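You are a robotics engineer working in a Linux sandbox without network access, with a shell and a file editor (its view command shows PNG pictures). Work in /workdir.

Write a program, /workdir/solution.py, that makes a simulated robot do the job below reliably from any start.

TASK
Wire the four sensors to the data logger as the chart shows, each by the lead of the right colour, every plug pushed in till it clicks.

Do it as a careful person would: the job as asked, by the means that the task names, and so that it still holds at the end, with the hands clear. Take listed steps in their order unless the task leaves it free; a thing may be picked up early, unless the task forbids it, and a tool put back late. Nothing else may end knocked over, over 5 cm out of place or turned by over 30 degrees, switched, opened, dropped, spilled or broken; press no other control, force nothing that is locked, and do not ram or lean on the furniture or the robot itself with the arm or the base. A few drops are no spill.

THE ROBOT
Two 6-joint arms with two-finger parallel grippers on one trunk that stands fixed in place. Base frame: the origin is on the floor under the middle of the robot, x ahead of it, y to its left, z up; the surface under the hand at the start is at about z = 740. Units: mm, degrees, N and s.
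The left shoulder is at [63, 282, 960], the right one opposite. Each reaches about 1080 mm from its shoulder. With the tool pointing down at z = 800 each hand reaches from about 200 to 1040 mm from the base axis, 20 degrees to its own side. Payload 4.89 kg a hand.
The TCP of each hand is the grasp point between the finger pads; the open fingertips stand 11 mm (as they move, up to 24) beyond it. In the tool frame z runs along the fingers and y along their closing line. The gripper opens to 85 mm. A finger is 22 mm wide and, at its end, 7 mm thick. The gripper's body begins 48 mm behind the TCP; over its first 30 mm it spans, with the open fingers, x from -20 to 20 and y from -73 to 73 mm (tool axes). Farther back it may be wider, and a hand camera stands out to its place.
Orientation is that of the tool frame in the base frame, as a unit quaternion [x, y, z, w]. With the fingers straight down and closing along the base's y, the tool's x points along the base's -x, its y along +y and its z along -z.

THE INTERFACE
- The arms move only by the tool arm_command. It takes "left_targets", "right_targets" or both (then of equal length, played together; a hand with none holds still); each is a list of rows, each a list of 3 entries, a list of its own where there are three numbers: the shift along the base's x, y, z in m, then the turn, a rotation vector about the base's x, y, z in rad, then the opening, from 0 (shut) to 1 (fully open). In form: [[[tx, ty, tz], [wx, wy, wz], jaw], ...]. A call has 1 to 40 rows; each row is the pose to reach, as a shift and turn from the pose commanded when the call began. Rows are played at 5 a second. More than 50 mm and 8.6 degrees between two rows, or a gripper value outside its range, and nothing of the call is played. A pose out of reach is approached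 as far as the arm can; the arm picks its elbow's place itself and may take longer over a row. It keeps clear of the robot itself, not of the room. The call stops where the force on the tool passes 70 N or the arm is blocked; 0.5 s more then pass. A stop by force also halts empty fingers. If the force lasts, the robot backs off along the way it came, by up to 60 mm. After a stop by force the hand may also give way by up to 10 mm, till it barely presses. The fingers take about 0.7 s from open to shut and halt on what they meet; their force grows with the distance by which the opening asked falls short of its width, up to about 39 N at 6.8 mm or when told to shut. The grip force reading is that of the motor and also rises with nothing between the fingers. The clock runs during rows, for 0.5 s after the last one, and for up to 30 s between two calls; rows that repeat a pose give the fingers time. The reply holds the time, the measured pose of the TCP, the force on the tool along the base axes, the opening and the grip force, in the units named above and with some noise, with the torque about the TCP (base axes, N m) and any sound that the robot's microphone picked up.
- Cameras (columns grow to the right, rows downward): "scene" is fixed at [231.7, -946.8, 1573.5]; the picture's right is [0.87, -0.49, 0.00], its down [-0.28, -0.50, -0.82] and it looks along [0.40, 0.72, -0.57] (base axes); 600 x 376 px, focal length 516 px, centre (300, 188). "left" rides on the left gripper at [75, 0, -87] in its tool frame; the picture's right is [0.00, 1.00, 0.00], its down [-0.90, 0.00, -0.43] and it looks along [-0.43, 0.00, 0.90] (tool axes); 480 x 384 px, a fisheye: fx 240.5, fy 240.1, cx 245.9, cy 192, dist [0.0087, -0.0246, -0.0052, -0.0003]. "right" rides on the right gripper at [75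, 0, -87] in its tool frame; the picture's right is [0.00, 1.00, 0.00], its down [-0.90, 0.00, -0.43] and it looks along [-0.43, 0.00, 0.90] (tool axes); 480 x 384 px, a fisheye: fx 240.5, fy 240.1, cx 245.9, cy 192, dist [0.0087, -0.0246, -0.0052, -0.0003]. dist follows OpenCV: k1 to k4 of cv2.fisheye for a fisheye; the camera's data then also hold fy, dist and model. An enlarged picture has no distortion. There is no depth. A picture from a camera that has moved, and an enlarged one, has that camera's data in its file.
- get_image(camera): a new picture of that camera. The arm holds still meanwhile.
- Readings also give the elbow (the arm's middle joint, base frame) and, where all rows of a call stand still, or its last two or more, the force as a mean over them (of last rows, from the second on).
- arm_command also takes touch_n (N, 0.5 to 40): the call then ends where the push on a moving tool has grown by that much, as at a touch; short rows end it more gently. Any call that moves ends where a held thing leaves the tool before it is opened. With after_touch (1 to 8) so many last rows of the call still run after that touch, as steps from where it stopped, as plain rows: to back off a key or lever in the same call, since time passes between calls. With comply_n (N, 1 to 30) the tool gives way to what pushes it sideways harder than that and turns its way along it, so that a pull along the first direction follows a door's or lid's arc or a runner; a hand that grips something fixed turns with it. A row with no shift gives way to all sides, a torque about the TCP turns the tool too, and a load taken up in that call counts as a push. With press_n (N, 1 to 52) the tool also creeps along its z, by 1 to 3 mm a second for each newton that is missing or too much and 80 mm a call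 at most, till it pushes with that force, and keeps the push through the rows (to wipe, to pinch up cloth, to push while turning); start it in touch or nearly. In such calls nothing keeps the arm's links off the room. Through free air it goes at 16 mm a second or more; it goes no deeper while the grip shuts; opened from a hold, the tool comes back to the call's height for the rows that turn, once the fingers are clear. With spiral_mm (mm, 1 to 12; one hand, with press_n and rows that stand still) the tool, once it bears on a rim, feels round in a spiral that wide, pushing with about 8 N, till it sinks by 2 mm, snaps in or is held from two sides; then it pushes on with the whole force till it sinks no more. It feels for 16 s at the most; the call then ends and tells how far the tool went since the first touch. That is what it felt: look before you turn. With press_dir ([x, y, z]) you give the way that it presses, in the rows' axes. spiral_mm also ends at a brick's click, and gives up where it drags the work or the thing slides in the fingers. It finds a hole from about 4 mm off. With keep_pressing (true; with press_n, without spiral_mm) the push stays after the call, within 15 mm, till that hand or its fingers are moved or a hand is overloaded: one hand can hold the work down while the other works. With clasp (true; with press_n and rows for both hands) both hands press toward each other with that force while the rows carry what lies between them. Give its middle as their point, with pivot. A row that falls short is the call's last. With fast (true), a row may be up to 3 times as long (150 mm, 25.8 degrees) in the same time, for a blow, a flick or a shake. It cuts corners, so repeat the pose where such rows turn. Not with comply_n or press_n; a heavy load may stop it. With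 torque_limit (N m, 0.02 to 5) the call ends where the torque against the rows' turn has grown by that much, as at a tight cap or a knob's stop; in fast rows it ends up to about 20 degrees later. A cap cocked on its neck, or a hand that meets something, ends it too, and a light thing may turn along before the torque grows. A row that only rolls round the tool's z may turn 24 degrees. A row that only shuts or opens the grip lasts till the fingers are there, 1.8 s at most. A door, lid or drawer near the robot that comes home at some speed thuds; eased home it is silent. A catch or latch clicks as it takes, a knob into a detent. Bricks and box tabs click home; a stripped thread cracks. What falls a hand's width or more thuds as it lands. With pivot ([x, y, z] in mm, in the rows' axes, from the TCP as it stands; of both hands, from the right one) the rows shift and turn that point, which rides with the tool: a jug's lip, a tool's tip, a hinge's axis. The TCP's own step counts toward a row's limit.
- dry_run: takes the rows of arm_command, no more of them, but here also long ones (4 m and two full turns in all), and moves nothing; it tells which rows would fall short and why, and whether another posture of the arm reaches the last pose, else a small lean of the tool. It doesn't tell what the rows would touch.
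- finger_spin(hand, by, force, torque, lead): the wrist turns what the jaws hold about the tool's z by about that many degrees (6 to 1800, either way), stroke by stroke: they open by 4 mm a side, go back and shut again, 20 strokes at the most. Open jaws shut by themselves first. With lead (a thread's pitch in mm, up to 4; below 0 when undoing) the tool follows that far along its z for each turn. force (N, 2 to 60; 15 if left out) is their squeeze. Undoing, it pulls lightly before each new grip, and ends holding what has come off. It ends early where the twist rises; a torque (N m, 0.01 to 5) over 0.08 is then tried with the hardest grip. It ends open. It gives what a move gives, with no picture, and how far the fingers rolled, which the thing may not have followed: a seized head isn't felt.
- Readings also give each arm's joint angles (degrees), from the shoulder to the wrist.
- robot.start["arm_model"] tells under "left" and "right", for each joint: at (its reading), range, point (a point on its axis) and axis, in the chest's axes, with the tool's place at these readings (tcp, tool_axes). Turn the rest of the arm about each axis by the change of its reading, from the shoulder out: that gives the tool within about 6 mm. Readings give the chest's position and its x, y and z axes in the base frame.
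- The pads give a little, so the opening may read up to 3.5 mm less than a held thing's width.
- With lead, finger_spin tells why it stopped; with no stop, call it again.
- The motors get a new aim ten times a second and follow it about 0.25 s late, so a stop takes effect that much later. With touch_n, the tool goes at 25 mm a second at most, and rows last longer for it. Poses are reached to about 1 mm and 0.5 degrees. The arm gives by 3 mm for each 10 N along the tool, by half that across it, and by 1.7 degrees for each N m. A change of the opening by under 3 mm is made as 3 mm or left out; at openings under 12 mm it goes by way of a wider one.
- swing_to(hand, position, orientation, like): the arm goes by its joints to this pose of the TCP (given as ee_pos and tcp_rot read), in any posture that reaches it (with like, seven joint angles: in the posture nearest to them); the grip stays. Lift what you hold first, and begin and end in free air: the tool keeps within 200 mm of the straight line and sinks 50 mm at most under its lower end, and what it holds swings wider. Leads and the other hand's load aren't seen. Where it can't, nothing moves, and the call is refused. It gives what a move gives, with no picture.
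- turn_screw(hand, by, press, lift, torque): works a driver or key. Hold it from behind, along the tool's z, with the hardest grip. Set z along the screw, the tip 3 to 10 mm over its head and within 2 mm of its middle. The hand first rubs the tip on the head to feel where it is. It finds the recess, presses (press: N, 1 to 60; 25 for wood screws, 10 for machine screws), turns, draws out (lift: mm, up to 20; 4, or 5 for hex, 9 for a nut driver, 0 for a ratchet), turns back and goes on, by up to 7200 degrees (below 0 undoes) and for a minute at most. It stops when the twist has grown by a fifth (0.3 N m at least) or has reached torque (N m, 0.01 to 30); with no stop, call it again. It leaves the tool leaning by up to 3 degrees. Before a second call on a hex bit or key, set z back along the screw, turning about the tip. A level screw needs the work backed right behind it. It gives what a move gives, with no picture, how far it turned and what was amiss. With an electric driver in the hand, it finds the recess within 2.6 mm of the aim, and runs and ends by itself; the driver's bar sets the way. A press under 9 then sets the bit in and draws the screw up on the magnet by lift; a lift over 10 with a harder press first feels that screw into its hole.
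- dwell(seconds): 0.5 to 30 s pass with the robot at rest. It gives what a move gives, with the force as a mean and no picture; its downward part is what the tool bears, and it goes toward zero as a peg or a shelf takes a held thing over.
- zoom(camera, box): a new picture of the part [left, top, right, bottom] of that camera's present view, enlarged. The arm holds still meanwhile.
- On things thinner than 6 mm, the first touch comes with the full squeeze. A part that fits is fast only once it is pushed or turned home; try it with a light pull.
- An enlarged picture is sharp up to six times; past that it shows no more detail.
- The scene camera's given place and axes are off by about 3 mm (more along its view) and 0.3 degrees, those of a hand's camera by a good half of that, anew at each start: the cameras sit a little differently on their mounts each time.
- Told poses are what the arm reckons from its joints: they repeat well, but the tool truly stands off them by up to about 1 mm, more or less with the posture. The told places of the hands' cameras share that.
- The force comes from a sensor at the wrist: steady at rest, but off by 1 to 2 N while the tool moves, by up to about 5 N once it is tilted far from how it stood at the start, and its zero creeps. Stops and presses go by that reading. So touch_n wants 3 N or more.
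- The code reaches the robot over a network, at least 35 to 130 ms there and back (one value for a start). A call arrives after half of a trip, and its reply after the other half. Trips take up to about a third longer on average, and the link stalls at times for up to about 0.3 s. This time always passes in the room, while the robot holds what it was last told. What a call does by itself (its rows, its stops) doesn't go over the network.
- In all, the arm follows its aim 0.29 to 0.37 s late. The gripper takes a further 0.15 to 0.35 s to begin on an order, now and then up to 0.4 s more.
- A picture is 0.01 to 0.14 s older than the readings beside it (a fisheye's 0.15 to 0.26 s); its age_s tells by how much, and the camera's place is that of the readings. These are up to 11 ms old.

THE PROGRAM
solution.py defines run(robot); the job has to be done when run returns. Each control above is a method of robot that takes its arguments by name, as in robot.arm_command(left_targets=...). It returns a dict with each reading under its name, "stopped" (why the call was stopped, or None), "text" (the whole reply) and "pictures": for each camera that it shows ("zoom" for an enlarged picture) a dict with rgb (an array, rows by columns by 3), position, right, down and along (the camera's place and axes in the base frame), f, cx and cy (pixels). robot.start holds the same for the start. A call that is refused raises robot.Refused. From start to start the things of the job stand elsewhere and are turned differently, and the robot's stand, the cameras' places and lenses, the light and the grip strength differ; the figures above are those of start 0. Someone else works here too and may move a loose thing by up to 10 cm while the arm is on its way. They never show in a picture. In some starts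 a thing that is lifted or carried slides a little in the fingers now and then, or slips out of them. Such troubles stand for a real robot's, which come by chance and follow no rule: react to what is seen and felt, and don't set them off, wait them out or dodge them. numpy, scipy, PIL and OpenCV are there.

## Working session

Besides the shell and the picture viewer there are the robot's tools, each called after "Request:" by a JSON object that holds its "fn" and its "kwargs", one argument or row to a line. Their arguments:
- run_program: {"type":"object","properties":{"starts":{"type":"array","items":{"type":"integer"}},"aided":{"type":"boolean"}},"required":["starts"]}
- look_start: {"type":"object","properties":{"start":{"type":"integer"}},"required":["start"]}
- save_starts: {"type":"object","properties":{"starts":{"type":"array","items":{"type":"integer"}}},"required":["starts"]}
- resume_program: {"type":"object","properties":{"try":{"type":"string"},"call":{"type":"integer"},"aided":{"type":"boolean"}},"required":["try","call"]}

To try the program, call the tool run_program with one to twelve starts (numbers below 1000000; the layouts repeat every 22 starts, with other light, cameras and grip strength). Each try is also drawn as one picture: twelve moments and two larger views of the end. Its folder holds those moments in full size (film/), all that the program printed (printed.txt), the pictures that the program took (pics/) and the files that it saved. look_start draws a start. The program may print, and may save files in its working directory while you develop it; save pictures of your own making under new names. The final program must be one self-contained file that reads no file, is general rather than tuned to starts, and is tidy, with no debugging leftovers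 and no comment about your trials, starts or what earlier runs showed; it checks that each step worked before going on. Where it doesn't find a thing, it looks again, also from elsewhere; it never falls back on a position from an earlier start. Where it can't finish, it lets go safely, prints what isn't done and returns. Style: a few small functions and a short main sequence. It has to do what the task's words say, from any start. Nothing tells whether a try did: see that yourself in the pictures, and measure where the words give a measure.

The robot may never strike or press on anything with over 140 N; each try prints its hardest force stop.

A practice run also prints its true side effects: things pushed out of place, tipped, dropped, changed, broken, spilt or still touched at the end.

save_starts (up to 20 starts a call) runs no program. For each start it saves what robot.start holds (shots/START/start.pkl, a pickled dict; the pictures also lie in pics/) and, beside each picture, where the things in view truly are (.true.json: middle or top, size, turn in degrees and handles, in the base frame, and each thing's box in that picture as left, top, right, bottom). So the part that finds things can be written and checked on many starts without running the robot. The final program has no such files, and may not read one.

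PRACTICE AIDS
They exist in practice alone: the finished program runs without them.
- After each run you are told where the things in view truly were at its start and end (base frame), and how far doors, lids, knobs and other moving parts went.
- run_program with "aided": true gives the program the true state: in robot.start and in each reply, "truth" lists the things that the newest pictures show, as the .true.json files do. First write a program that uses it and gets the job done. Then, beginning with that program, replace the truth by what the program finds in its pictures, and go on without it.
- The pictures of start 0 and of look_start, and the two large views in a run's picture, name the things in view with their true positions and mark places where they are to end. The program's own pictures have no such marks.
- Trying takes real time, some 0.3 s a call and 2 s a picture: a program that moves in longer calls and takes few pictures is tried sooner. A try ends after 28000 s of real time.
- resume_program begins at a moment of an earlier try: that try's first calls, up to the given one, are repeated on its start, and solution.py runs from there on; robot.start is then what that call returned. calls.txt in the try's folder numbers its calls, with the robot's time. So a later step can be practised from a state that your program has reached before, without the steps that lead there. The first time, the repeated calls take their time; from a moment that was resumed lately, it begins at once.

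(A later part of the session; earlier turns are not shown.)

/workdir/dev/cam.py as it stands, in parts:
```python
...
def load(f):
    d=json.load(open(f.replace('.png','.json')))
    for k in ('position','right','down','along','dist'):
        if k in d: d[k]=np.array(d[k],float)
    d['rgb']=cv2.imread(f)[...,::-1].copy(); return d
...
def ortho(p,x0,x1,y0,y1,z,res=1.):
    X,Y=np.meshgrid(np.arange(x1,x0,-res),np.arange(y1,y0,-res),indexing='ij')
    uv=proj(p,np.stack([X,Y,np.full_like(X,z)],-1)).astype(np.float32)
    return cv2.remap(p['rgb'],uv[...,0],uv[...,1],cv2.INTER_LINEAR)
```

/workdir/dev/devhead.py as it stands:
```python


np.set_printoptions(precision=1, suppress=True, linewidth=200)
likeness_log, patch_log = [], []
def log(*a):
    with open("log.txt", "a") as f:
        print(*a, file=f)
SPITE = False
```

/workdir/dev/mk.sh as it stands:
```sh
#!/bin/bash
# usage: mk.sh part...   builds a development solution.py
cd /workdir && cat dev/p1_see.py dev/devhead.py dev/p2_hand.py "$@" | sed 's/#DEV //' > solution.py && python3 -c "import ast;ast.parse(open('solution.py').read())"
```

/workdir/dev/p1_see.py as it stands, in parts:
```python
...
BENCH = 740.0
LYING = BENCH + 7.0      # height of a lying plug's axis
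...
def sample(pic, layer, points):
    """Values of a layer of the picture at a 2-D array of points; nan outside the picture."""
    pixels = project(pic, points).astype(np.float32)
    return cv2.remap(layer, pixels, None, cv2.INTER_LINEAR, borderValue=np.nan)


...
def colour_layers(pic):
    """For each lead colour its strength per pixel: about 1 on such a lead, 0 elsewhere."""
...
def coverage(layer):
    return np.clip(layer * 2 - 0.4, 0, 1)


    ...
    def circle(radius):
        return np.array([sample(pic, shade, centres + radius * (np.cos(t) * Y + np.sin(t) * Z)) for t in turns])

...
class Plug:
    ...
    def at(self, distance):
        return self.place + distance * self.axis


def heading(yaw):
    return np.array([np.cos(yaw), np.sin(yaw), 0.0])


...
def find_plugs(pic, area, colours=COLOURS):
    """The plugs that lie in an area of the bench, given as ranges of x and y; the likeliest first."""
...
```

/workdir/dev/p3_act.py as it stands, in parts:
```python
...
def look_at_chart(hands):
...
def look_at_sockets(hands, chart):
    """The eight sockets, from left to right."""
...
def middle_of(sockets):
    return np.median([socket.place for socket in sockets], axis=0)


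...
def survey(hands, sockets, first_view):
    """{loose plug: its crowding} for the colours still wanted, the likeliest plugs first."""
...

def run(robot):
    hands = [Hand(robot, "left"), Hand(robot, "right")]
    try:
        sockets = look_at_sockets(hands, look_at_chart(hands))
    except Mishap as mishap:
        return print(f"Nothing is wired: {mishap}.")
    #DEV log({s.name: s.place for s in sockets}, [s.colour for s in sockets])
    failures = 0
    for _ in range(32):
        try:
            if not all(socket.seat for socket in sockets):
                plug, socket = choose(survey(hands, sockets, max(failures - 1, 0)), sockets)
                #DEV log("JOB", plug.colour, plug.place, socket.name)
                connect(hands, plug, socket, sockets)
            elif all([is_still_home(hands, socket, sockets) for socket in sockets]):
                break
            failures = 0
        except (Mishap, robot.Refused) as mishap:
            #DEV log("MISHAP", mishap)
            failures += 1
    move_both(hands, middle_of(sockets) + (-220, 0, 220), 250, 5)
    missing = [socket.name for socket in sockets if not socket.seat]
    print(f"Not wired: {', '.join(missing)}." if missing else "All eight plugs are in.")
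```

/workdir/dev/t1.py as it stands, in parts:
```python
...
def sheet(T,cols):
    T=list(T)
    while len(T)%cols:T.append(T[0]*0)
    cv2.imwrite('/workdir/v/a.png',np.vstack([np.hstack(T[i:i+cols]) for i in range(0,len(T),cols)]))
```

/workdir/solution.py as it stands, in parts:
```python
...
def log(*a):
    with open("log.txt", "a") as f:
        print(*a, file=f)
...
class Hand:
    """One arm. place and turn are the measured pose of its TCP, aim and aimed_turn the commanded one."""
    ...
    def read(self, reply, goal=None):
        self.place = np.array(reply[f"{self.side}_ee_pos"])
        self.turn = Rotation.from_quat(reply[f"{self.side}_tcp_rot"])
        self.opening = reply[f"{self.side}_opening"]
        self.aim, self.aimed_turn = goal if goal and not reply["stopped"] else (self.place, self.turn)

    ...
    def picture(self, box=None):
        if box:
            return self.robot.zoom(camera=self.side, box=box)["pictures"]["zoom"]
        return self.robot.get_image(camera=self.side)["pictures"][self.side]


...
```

View /workdir/v/a.png

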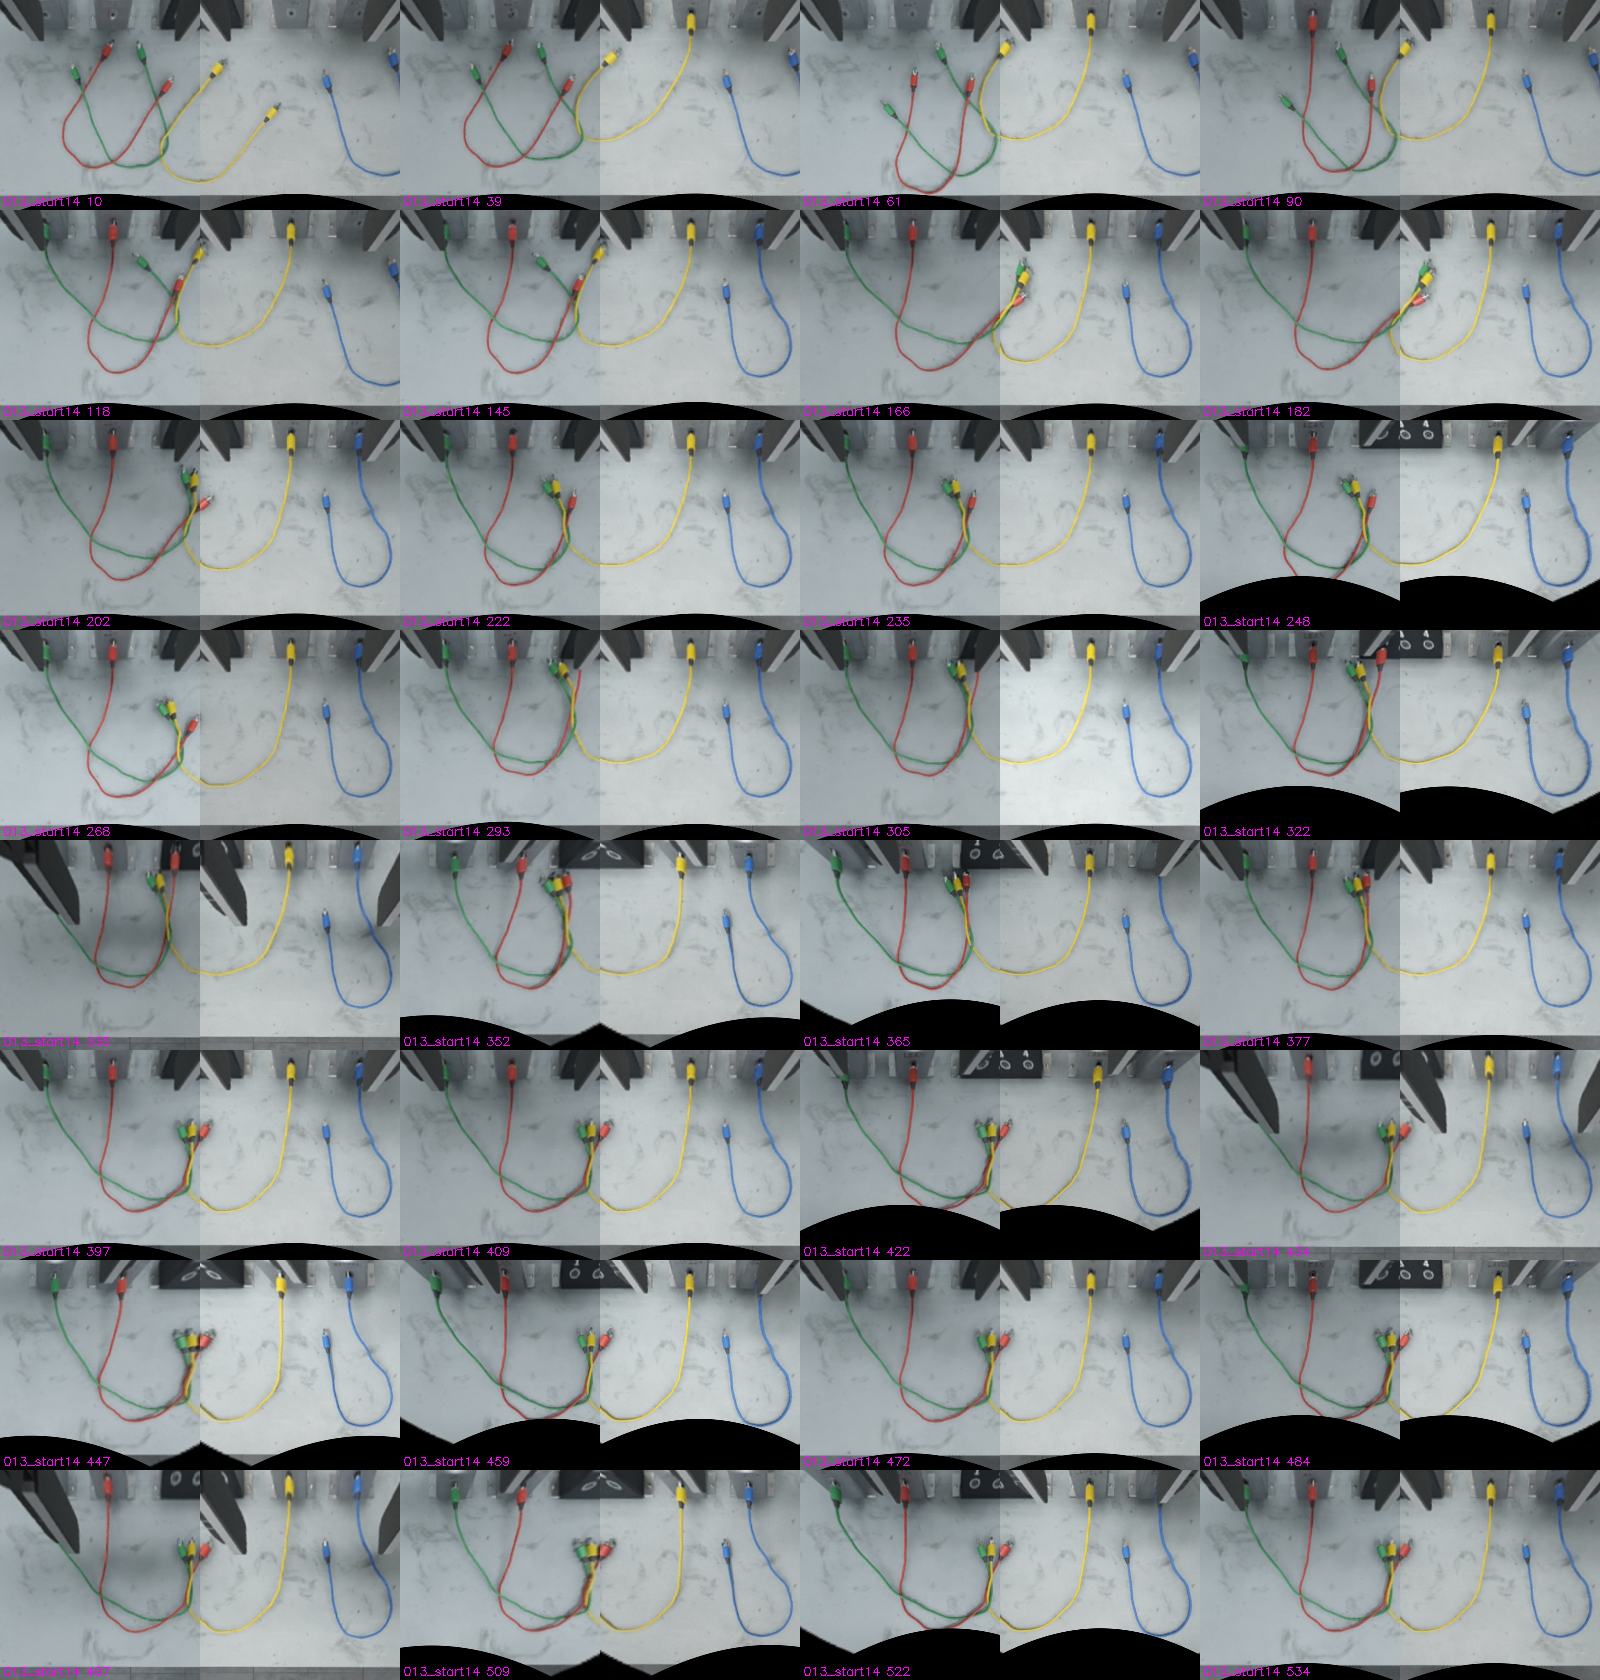

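```bash
cd /workdir; cat dev/maps.py; cp solution.py dev/sol_013.py; python3 - <<'EOF'
s=open('/workdir/dev/p3_act.py').read()
s=s[:s.index('def run(')]+'''def run(robot):
    hands = [Hand(robot, "left"), Hand(robot, "right")]
    sockets = look_at_sockets(hands, look_at_chart(hands))
    log(middle_of(sockets))
    survey(hands, sockets, 0)
    for hand in hands:
        hand.picture([96, 0, 396, 240])
'''
open('/workdir/dev/x2.py','w').write(s)
EOF
dev/mk.sh dev/x2.py
```

```text
import sys,glob; sys.path.insert(0,'/workdir/dev')
from cam import *
import re
def maps(d,res=2.):
    L=sorted(glob.glob(d+'/pics/*_left.png'))[1:]; T=[]
    txt=open(d+'/log.txt').read(); 
    A=np.array([[float(v) for v in m] for m in re.findall(r"array\(\[\s*([-\d.]+)\s*,\s*([-\d.]+)\s*,\s*780",txt)[:8]]); fx,yc=np.median(A,0)
    for f in L:
        n=int(f.split('/')[-1][:3]); g=f'{d}/pics/{n+1:03d}_right.png'
        if not glob.glob(g): continue
        a=ortho(load(f),fx-360,fx+60,yc,yc+400,747,res); b=ortho(load(g),fx-360,fx+60,yc-400,yc,747,res)
        im=np.hstack([a,b])[...,::-1].copy(); cv2.putText(im,f'{d.split("/")[-1]} {n}',(3,205),0,.4,(255,0,255),1); T.append(im[:210,:400])
    return T
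if __name__=='__main__':
    T=sum((maps(d) for d in sys.argv[1:]),[])
    while len(T)%4:T.append(T[0]*0)
    cv2.imwrite('/workdir/v/a.png',np.vstack([np.hstack(T[i:i+4]) for i in range(0,len(T),4)]))
```

Request:
{"fn": "run_program", "kwargs": {
  "starts": [16,17,18,19,20,21]
}}

```text
start 16: the program ran to its end; ended at 12 s after 12 calls; force stops 0; side effects: none; picture: runs/014_start16/film.png
truly, at the start (base frame, mm): green lead middle [682.0, 351.0, 743.0]; green plug middle [828.0, 410.0, 747.0], turned -91.0 degrees; green plug middle [809.0, 281.0, 747.0], turned -91.0 degrees; red lead middle [663.0, 222.0, 745.0]; red plug middle [811.0, 186.0, 747.0], turned -126.0 degrees; red plug middle [732.0, 87.0, 747.0], turned -130.0 degrees; yellow lead middle [673.0, 90.0, 744.0]; yellow plug middle [819.0, 116.0, 747.0], turned -109.0 degrees; yellow plug middle [787.0, -21.0, 747.0], turned -111.0 degrees; blue lead middle [710.0, -229.0, 743.0]; blue plug middle [838.0, -145.0, 747.0], turned -84.0 degrees; blue plug middle [853.0, -284.0, 747.0], turned -84.0 degrees
truly, at the end (base frame, mm): green lead middle [682.0, 351.0, 743.0]; green plug middle [828.0, 410.0, 747.0], turned -91.0 degrees; green plug middle [809.0, 281.0, 747.0], turned -91.0 degrees; red lead middle [663.0, 222.0, 745.0]; red plug middle [811.0, 186.0, 747.0], turned -126.0 degrees; red plug middle [732.0, 87.0, 747.0], turned -130.0 degrees; yellow lead middle [673.0, 90.0, 744.0]; yellow plug middle [819.0, 116.0, 747.0], turned -109.0 degrees; yellow plug middle [787.0, -21.0, 747.0], turned -111.0 degrees; blue lead middle [710.0, -229.0, 743.0]; blue plug middle [838.0, -145.0, 747.0], turned -84.0 degrees; blue plug middle [853.0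, -284.0, 747.0], turned -84.0 degrees

start 17: the program ran to its end; ended at 11 s after 12 calls; force stops 0; side effects: none; picture: runs/014_start17/film.png
truly, at the start (base frame, mm): green lead middle [581.0, 192.0, 742.0]; green plug middle [697.0, 292.0, 747.0], turned -76.0 degrees; green plug middle [730.0, 156.0, 747.0], turned -76.0 degrees; red lead middle [634.0, -116.0, 743.0]; red plug middle [723.0, -4.0, 747.0], turned -73.0 degrees; red plug middle [799.0, -130.0, 747.0], turned -69.0 degrees; yellow lead middle [618.0, -140.0, 744.0]; yellow plug middle [755.0, -76.0, 747.0], turned -88.0 degrees; yellow plug middle [754.0, -202.0, 747.0], turned -90.0 degrees; blue lead middle [653.0, -312.0, 743.0]; blue plug middle [801.0, -274.0, 747.0], turned -103.0 degrees; blue plug middle [771.0, -410.0, 747.0], turned -103.0 degrees
truly, at the end (base frame, mm): green lead middle [581.0, 192.0, 742.0]; green plug middle [697.0, 292.0, 747.0], turned -76.0 degrees; green plug middle [730.0, 156.0, 747.0], turned -76.0 degrees; red lead middle [634.0, -116.0, 743.0]; red plug middle [723.0, -4.0, 747.0], turned -73.0 degrees; red plug middle [799.0, -130.0, 747.0], turned -69.0 degrees; yellow lead middle [618.0, -140.0, 744.0]; yellow plug middle [755.0, -76.0, 747.0], turned -88.0 degrees; yellow plug middle [754.0, -202.0, 747.0], turned -90.0 degrees; blue lead middle [653.0, -312.0, 743.0]; blue plug middle [801.0, -274.0, 747.0], turned -103.0 degrees; blue plug middle [771.0, -410.0, 747.0], turned -103.0 degrees; wiring chart middle [1099.0, 6.0, 873.0], turned -83.0 degrees

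start 18: the program ran to its end; ended at 11 s after 12 calls; force stops 0; side effects: none; picture: runs/014_start18/film.png
truly, at the start (base frame, mm): green lead middle [649.0, 129.0, 743.0]; green plug middle [749.0, 245.0, 747.0], turned -68.0 degrees; green plug middle [801.0, 115.0, 747.0], turned -68.0 degrees; red lead middle [577.0, 74.0, 744.0]; red plug middle [704.0, 160.0, 747.0], turned -82.0 degrees; red plug middle [721.0, 22.0, 747.0], turned -83.0 degrees; yellow lead middle [637.0, -110.0, 743.0]; yellow plug middle [771.0, -43.0, 747.0], turned -88.0 degrees; yellow plug middle [776.0, -183.0, 747.0], turned -88.0 degrees; blue lead middle [505.0, -259.0, 739.0]; blue plug middle [644.0, -195.0, 747.0], turned -93.0 degrees; blue plug middle [638.0, -335.0, 747.0], turned -93.0 degrees
truly, at the end (base frame, mm): green lead middle [649.0, 129.0, 743.0]; green plug middle [749.0, 245.0, 747.0], turned -68.0 degrees; green plug middle [801.0, 115.0, 747.0], turned -68.0 degrees; red lead middle [577.0, 74.0, 744.0]; red plug middle [704.0, 160.0, 747.0], turned -82.0 degrees; red plug middle [721.0, 22.0, 747.0], turned -83.0 degrees; yellow lead middle [637.0, -110.0, 743.0]; yellow plug middle [771.0, -43.0, 747.0], turned -88.0 degrees; yellow plug middle [776.0, -183.0, 747.0], turned -88.0 degrees; blue lead middle [505.0, -259.0, 739.0]; blue plug middle [644.0, -195.0, 747.0], turned -93.0 degrees; blue plug middle [638.0, -335.0, 747.0], turned -93.0 degrees; wiring chart middle [1072.0, 26.0, 873.0], turned -100.0 degrees

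start 19: the program ran to its end; ended at 11 s after 12 calls; force stops 0; side effects: none; picture: runs/014_start19/film.png
truly, at the start (base frame, mm): green lead middle [534.0, 171.0, 742.0]; green plug middle [660.0, 258.0, 747.0], turned -82.0 degrees; green plug middle [678.0, 119.0, 747.0], turned -82.0 degrees; red lead middle [642.0, -100.0, 743.0]; red plug middle [777.0, -32.0, 747.0], turned -89.0 degrees; red plug middle [780.0, -172.0, 747.0], turned -88.0 degrees; yellow lead middle [611.0, -218.0, 745.0]; yellow plug middle [737.0, -133.0, 747.0], turned -87.0 degrees; yellow plug middle [756.0, -273.0, 747.0], turned -82.0 degrees; blue lead middle [555.0, -341.0, 743.0]; blue plug middle [640.0, -213.0, 747.0], turned -59.0 degrees; blue plug middle [708.0, -335.0, 747.0], turned -60.0 degrees
truly, at the end (base frame, mm): green lead middle [534.0, 171.0, 742.0]; green plug middle [660.0, 258.0, 747.0], turned -82.0 degrees; green plug middle [678.0, 119.0, 747.0], turned -82.0 degrees; red lead middle [642.0, -100.0, 743.0]; red plug middle [777.0, -32.0, 747.0], turned -89.0 degrees; red plug middle [780.0, -172.0, 747.0], turned -88.0 degrees; yellow lead middle [611.0, -218.0, 745.0]; yellow plug middle [737.0, -133.0, 747.0], turned -87.0 degrees; yellow plug middle [756.0, -273.0, 747.0], turned -82.0 degrees; blue lead middle [555.0, -341.0, 743.0]; blue plug middle [640.0, -213.0, 747.0], turned -59.0 degrees; blue plug middle [708.0, -335.0, 747.0], turned -60.0 degrees

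start 20: the program ran to its end; ended at 13 s after 13 calls; force stops 0; side effects: none; picture: runs/014_start20/film.png
truly, at the start (base frame, mm): green lead middle [688.0, 73.0, 743.0]; green plug middle [788.0, 184.0, 747.0], turned -67.0 degrees; green plug middle [844.0, 56.0, 747.0], turned -66.0 degrees; red lead middle [603.0, -77.0, 744.0]; red plug middle [733.0, 3.0, 747.0], turned -85.0 degrees; red plug middle [745.0, -136.0, 747.0], turned -88.0 degrees; yellow lead middle [643.0, -169.0, 743.0]; yellow plug middle [745.0, -54.0, 747.0], turned -69.0 degrees; yellow plug middle [795.0, -185.0, 747.0], turned -69.0 degrees; blue lead middle [679.0, -407.0, 743.0]; blue plug middle [799.0, -310.0, 747.0], turned -78.0 degrees; blue plug middle [827.0, -448.0, 747.0], turned -78.0 degrees
truly, at the end (base frame, mm): green lead middle [688.0, 73.0, 743.0]; green plug middle [788.0, 184.0, 747.0], turned -67.0 degrees; green plug middle [844.0, 56.0, 747.0], turned -66.0 degrees; red lead middle [603.0, -77.0, 744.0]; red plug middle [733.0, 3.0, 747.0], turned -85.0 degrees; red plug middle [745.0, -136.0, 747.0], turned -88.0 degrees; yellow lead middle [643.0, -169.0, 743.0]; yellow plug middle [745.0, -54.0, 747.0], turned -69.0 degrees; yellow plug middle [795.0, -185.0, 747.0], turned -69.0 degrees; blue lead middle [679.0, -407.0, 743.0]; blue plug middle [799.0, -310.0, 747.0], turned -78.0 degrees; blue plug middle [827.0, -448.0, 747.0], turned -78.0 degrees; wiring chart middle [1125.0, 63.0, 873.0], turned -106.0 degrees

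start 21: the program ran to its end; ended at 12 s after 13 calls; force stops 0; side effects: none; picture: runs/014_start21/film.png
truly, at the start (base frame, mm): green lead middle [537.0, 179.0, 743.0]; green plug middle [622.0, 307.0, 747.0], turned -60.0 degrees; green plug middle [691.0, 185.0, 747.0], turned -61.0 degrees; red lead middle [650.0, 150.0, 743.0]; red plug middle [785.0, 222.0, 747.0], turned -89.0 degrees; red plug middle [787.0, 82.0, 747.0], turned -89.0 degrees; yellow lead middle [628.0, 7.0, 744.0]; yellow plug middle [713.0, 161.0, 747.0], turned -45.0 degrees; yellow plug middle [767.0, 1.0, 747.0], turned -61.0 degrees; blue lead middle [506.0, -174.0, 739.0]; blue plug middle [600.0, -52.0, 747.0], turned -66.0 degrees; blue plug middle [659.0, -180.0, 747.0], turned -65.0 degrees
truly, at the end (base frame, mm): green lead middle [537.0, 179.0, 743.0]; green plug middle [622.0, 307.0, 747.0], turned -60.0 degrees; green plug middle [691.0, 185.0, 747.0], turned -61.0 degrees; red lead middle [650.0, 150.0, 743.0]; red plug middle [785.0, 222.0, 747.0], turned -89.0 degrees; red plug middle [787.0, 82.0, 747.0], turned -89.0 degrees; yellow lead middle [628.0, 7.0, 744.0]; yellow plug middle [713.0, 161.0, 747.0], turned -45.0 degrees; yellow plug middle [767.0, 1.0, 747.0], turned -61.0 degrees; blue lead middle [506.0, -174.0, 739.0]; blue plug middle [600.0, -52.0, 747.0], turned -66.0 degrees; blue plug middle [659.0, -180.0, 747.0], turned -65.0 degrees; wiring chart middle [1065.0, 125.0, 873.0], turned -71.0 degrees
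```

```bash
cd /workdir; cat > dev/first.py <<'EOF'
import sys,glob,re; sys.path.insert(0,'/workdir/dev')
from cam import *
def first(d,res=1.0):
    L=sorted(glob.glob(d+'/pics/*_left.png'))[1:]
    txt=open(d+'/log.txt').read()
    for f in L:
        n=int(f.split('/')[-1][:3]); g=f'{d}/pics/{n+1:03d}_right.png'
        if not glob.glob(g): continue
        a,b=load(f),load(g); yc=(a['position'][1]+b['position'][1])/2; fx=a['position'][0]+250
        im=np.hstack([ortho(a,fx-380,fx+10,yc,yc+400,744,res),ortho(b,fx-380,fx+10,yc-400,yc,744,res)])[...,::-1].copy()
        cv2.putText(im,d.split("/")[-1],(3,380),0,.6,(255,0,255),1); return im[:390,:800]
D=dict()
for pre in ('009','010','011','013','014'):
    for d in glob.glob(f'/workdir/runs/{pre}_start*'): D.setdefault(int(d.split('start')[1]),d)
if __name__=='__main__':
    T=[first(D[int(k)]) for k in sys.argv[1:]]
    while len(T)%2:T.append(T[0]*0)
    cv2.imwrite('/workdir/v/a.png',np.vstack([np.hstack(T[i:i+2]) for i in range(0,len(T),2)]))
EOF
python3 dev/first.py 0 1 2 3 4 5 6 7; cp v/a.png v/f0.png; python3 dev/first.py 8 9 10 11 12 13 14 15; cp v/a.png v/f1.png;  python3 dev/first.py 16 17 18 19 20 21; cp v/a.png v/f2.png
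```

```text
(no output)
```

View /workdir/v/f0.png

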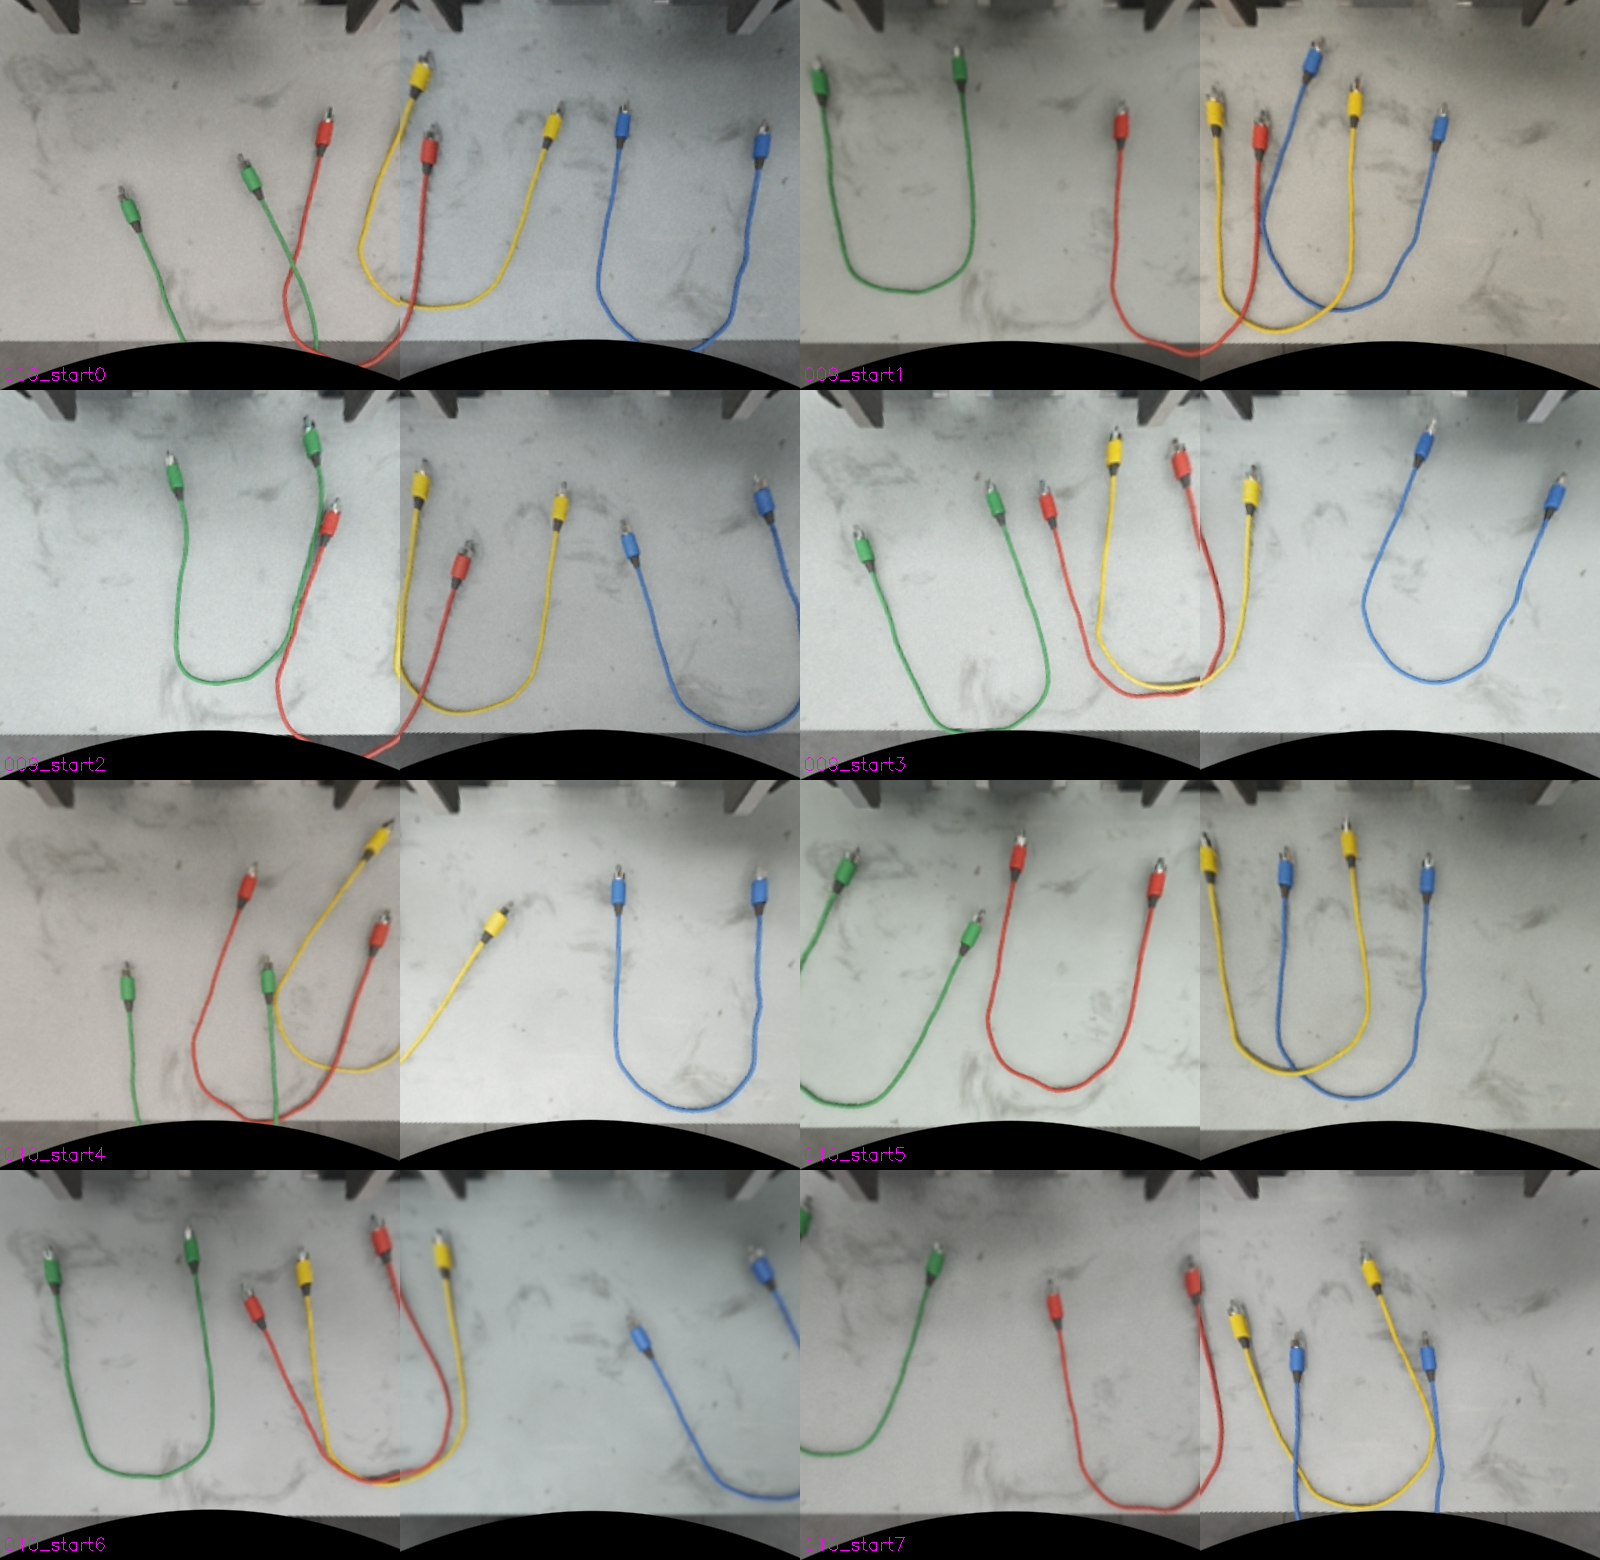

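View /workdir/v/f1.png

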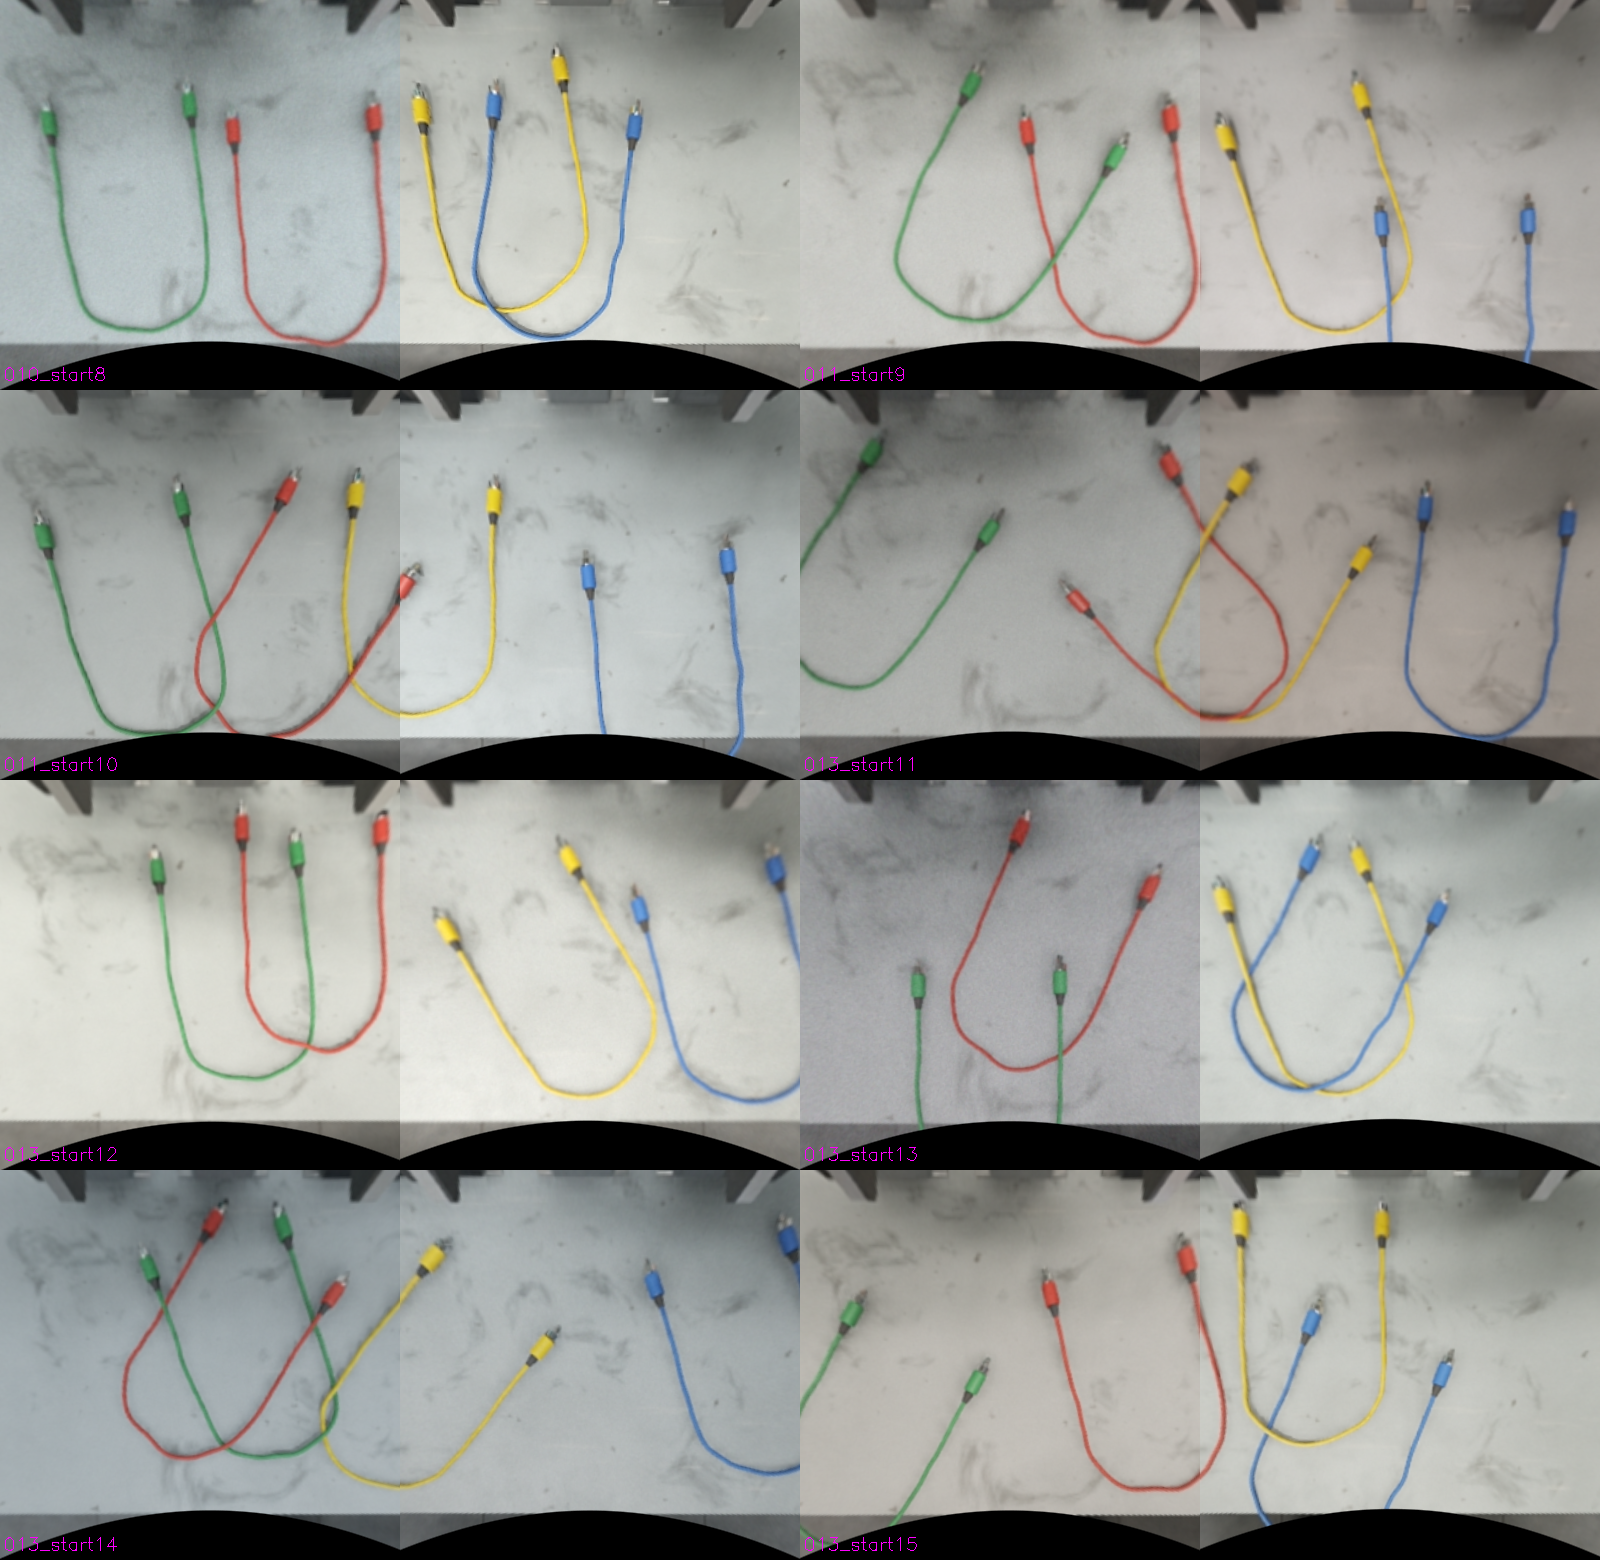

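View /workdir/v/f2.png

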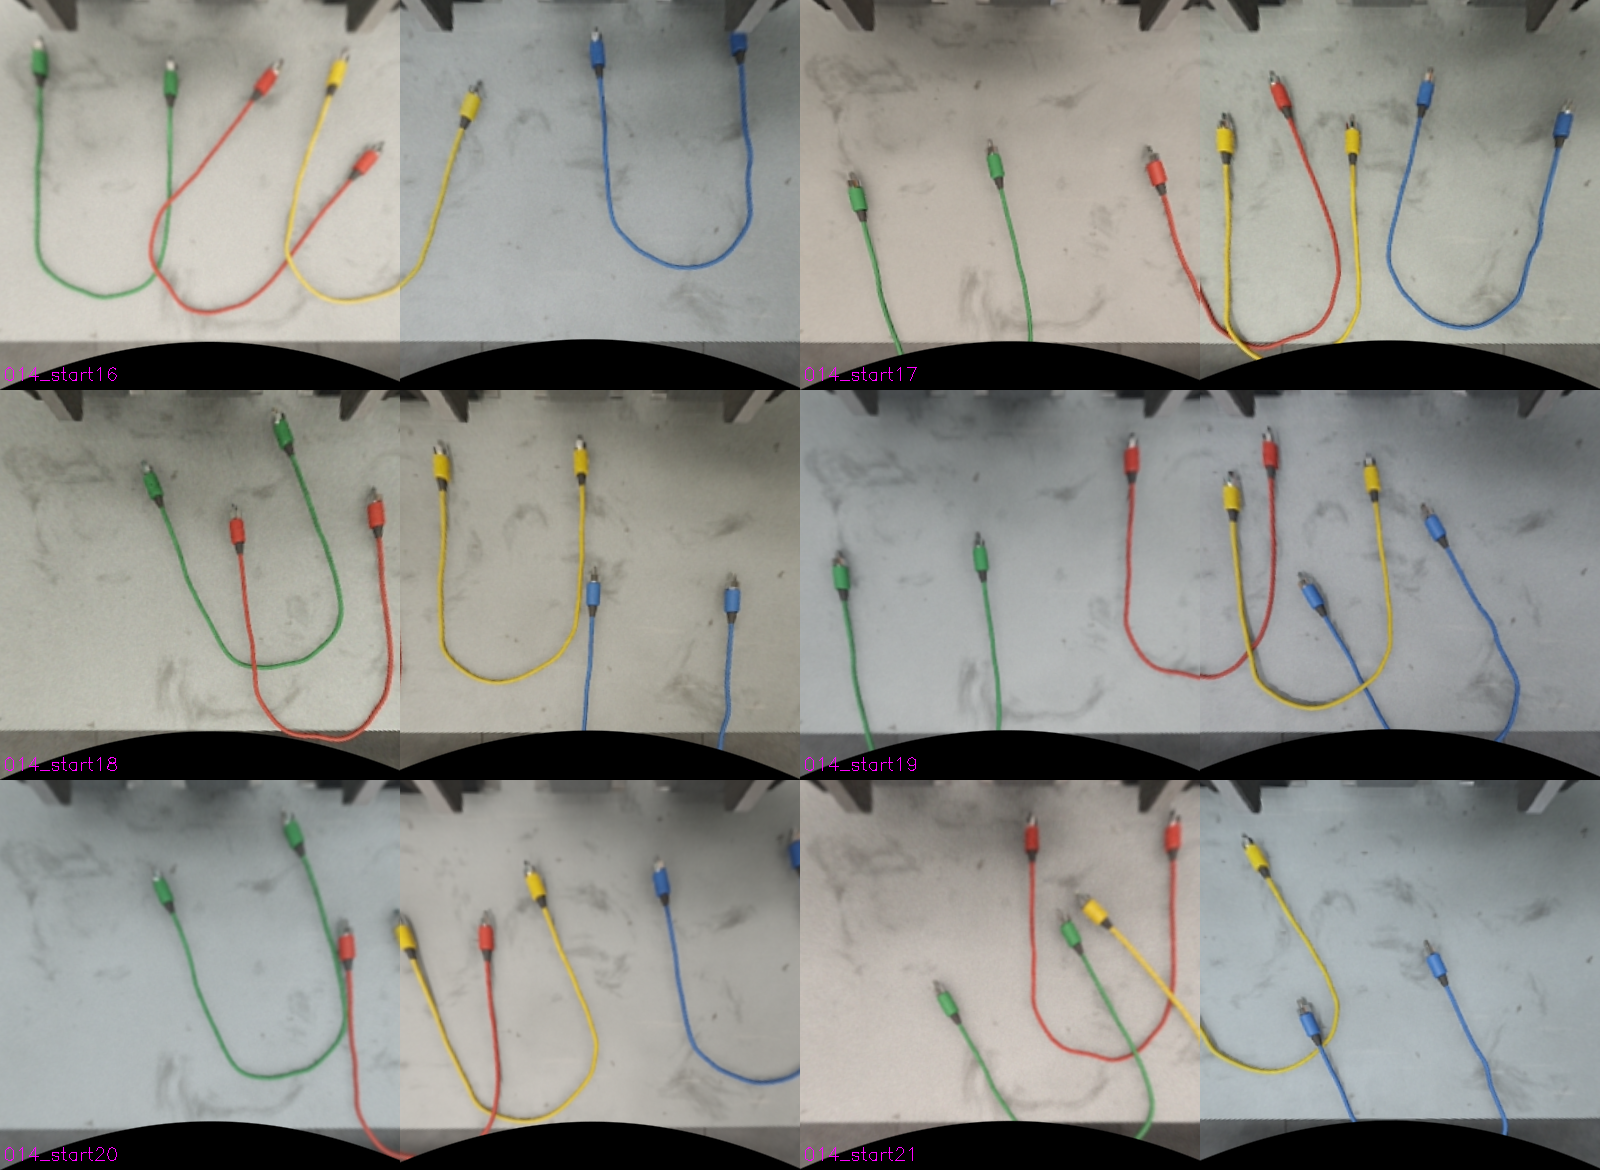

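```bash
cd /workdir/dev; cat > tr.py <<'EOF'
def trace(pic, plug):
    """Points at every STEP along a plug's cord, as far as it can be followed."""
    layers = colour_layers(pic)
    followed = np.maximum(coverage(layers[plug.colour]), 0.35 * coverage(sum(layers.values())))
    turns = np.radians(np.arange(-50, 51, 2.5))
    points, yaw = [plug.at(-27) + (CORD_LYING - LYING) * Z], plug.yaw
    for _ in range(int(460 / STEP)):
        rays = np.array([points[-1] - np.outer(np.arange(2, 18), heading(yaw + turn)) for turn in turns])
        fit = np.nan_to_num(sample(pic, followed, rays)).mean(1)
        fit = ndimage.gaussian_filter1d(fit, 2) - 0.08 * np.abs(turns)
        if fit.max() < 0.17:
            break
        yaw += turns[fit.argmax()]
        points.append(points[-1] - STEP * heading(yaw))
    return np.array(points)


def on_top(pic, plug, cord):
    """(colour, point, distance from the plug) wherever another cord lies on this one."""
    fine = np.linspace(cord[:-1], cord[1:], int(STEP), endpoint=False, axis=1).reshape(-1, 3)
    side = np.repeat(np.cross(np.diff(cord, axis=0), Z) / STEP, int(STEP), axis=0)
    band = fine[:, None] + np.arange(-3, 3.1, 0.5)[:, None] * side[:, None]
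    width = {c: np.nan_to_num(coverage(sample(pic, l, band))).sum(1) / 2 for c, l in colour_layers(pic).items()}
    own = width.pop(plug.colour)
    hidden = own < 0.45 * np.median(own)
    return [(c, fine[k], k) for c in width for k in np.nonzero(hidden & (width[c] > 2.5))[0]]
STEP=6.0; CORD_LYING=BENCH+3
EOF
cat > t14.py <<'EOF'
import t1,sys
from t1 import *
from cam import ortho
import first
exec(open('/workdir/dev/tr.py').read())
BGR=dict(red=(0,0,255),green=(0,255,0),yellow=(0,255,255),blue=(255,128,0))
def show(d,n=None):
    L=sorted(glob.glob(d+'/pics/*_left.png'))[1:]
    for f in L:
        k=int(f.split('/')[-1][:3]); g=f'{d}/pics/{k+1:03d}_right.png'
        if glob.glob(g) and (n is None or k==n): break
    a,b=load(f),load(g); yc=(a['position'][1]+b['position'][1])/2; fx=a['position'][0]+250
    im=np.hstack([ortho(a,fx-380,fx+10,yc,yc+400,744,1.),ortho(b,fx-380,fx+10,yc-400,yc,744,1.)])[...,::-1].copy()[:390,:800]
    px=lambda p:(int(yc+400-p[1]),int(fx+10-p[0]))
    for p,sg in ((a,1),(b,-1)):
        for q in find_plugs(p,((fx-400,fx),(p['position'][1]-330,p['position'][1]+330))):
            if q.score>0.46 and (q.place[1]-yc)*sg>-3:
                c=trace(p,q)
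                for e in c[::2]: cv2.circle(im,px(e),1,(0,0,0),-1)
                cv2.circle(im,px(c[-1]),4,BGR[q.colour],1)
                for col,pt,s in on_top(p,q,c): cv2.circle(im,px(pt),7,BGR[col],1)
    cv2.putText(im,d.split("/")[-1],(3,380),0,.6,(255,0,255),1)
    return im
if __name__=='__main__':
    T=[show(first.D[int(k)]) if k.isdigit() else show('/workdir/runs/'+k.split(':')[0],int(k.split(':')[1])) for k in sys.argv[1:]]
    sheet(T,2)
EOF
python3 t14.py 0 10 11 13 14 16 013_start11:222 013_start14:409
```

```text
(no output)
```

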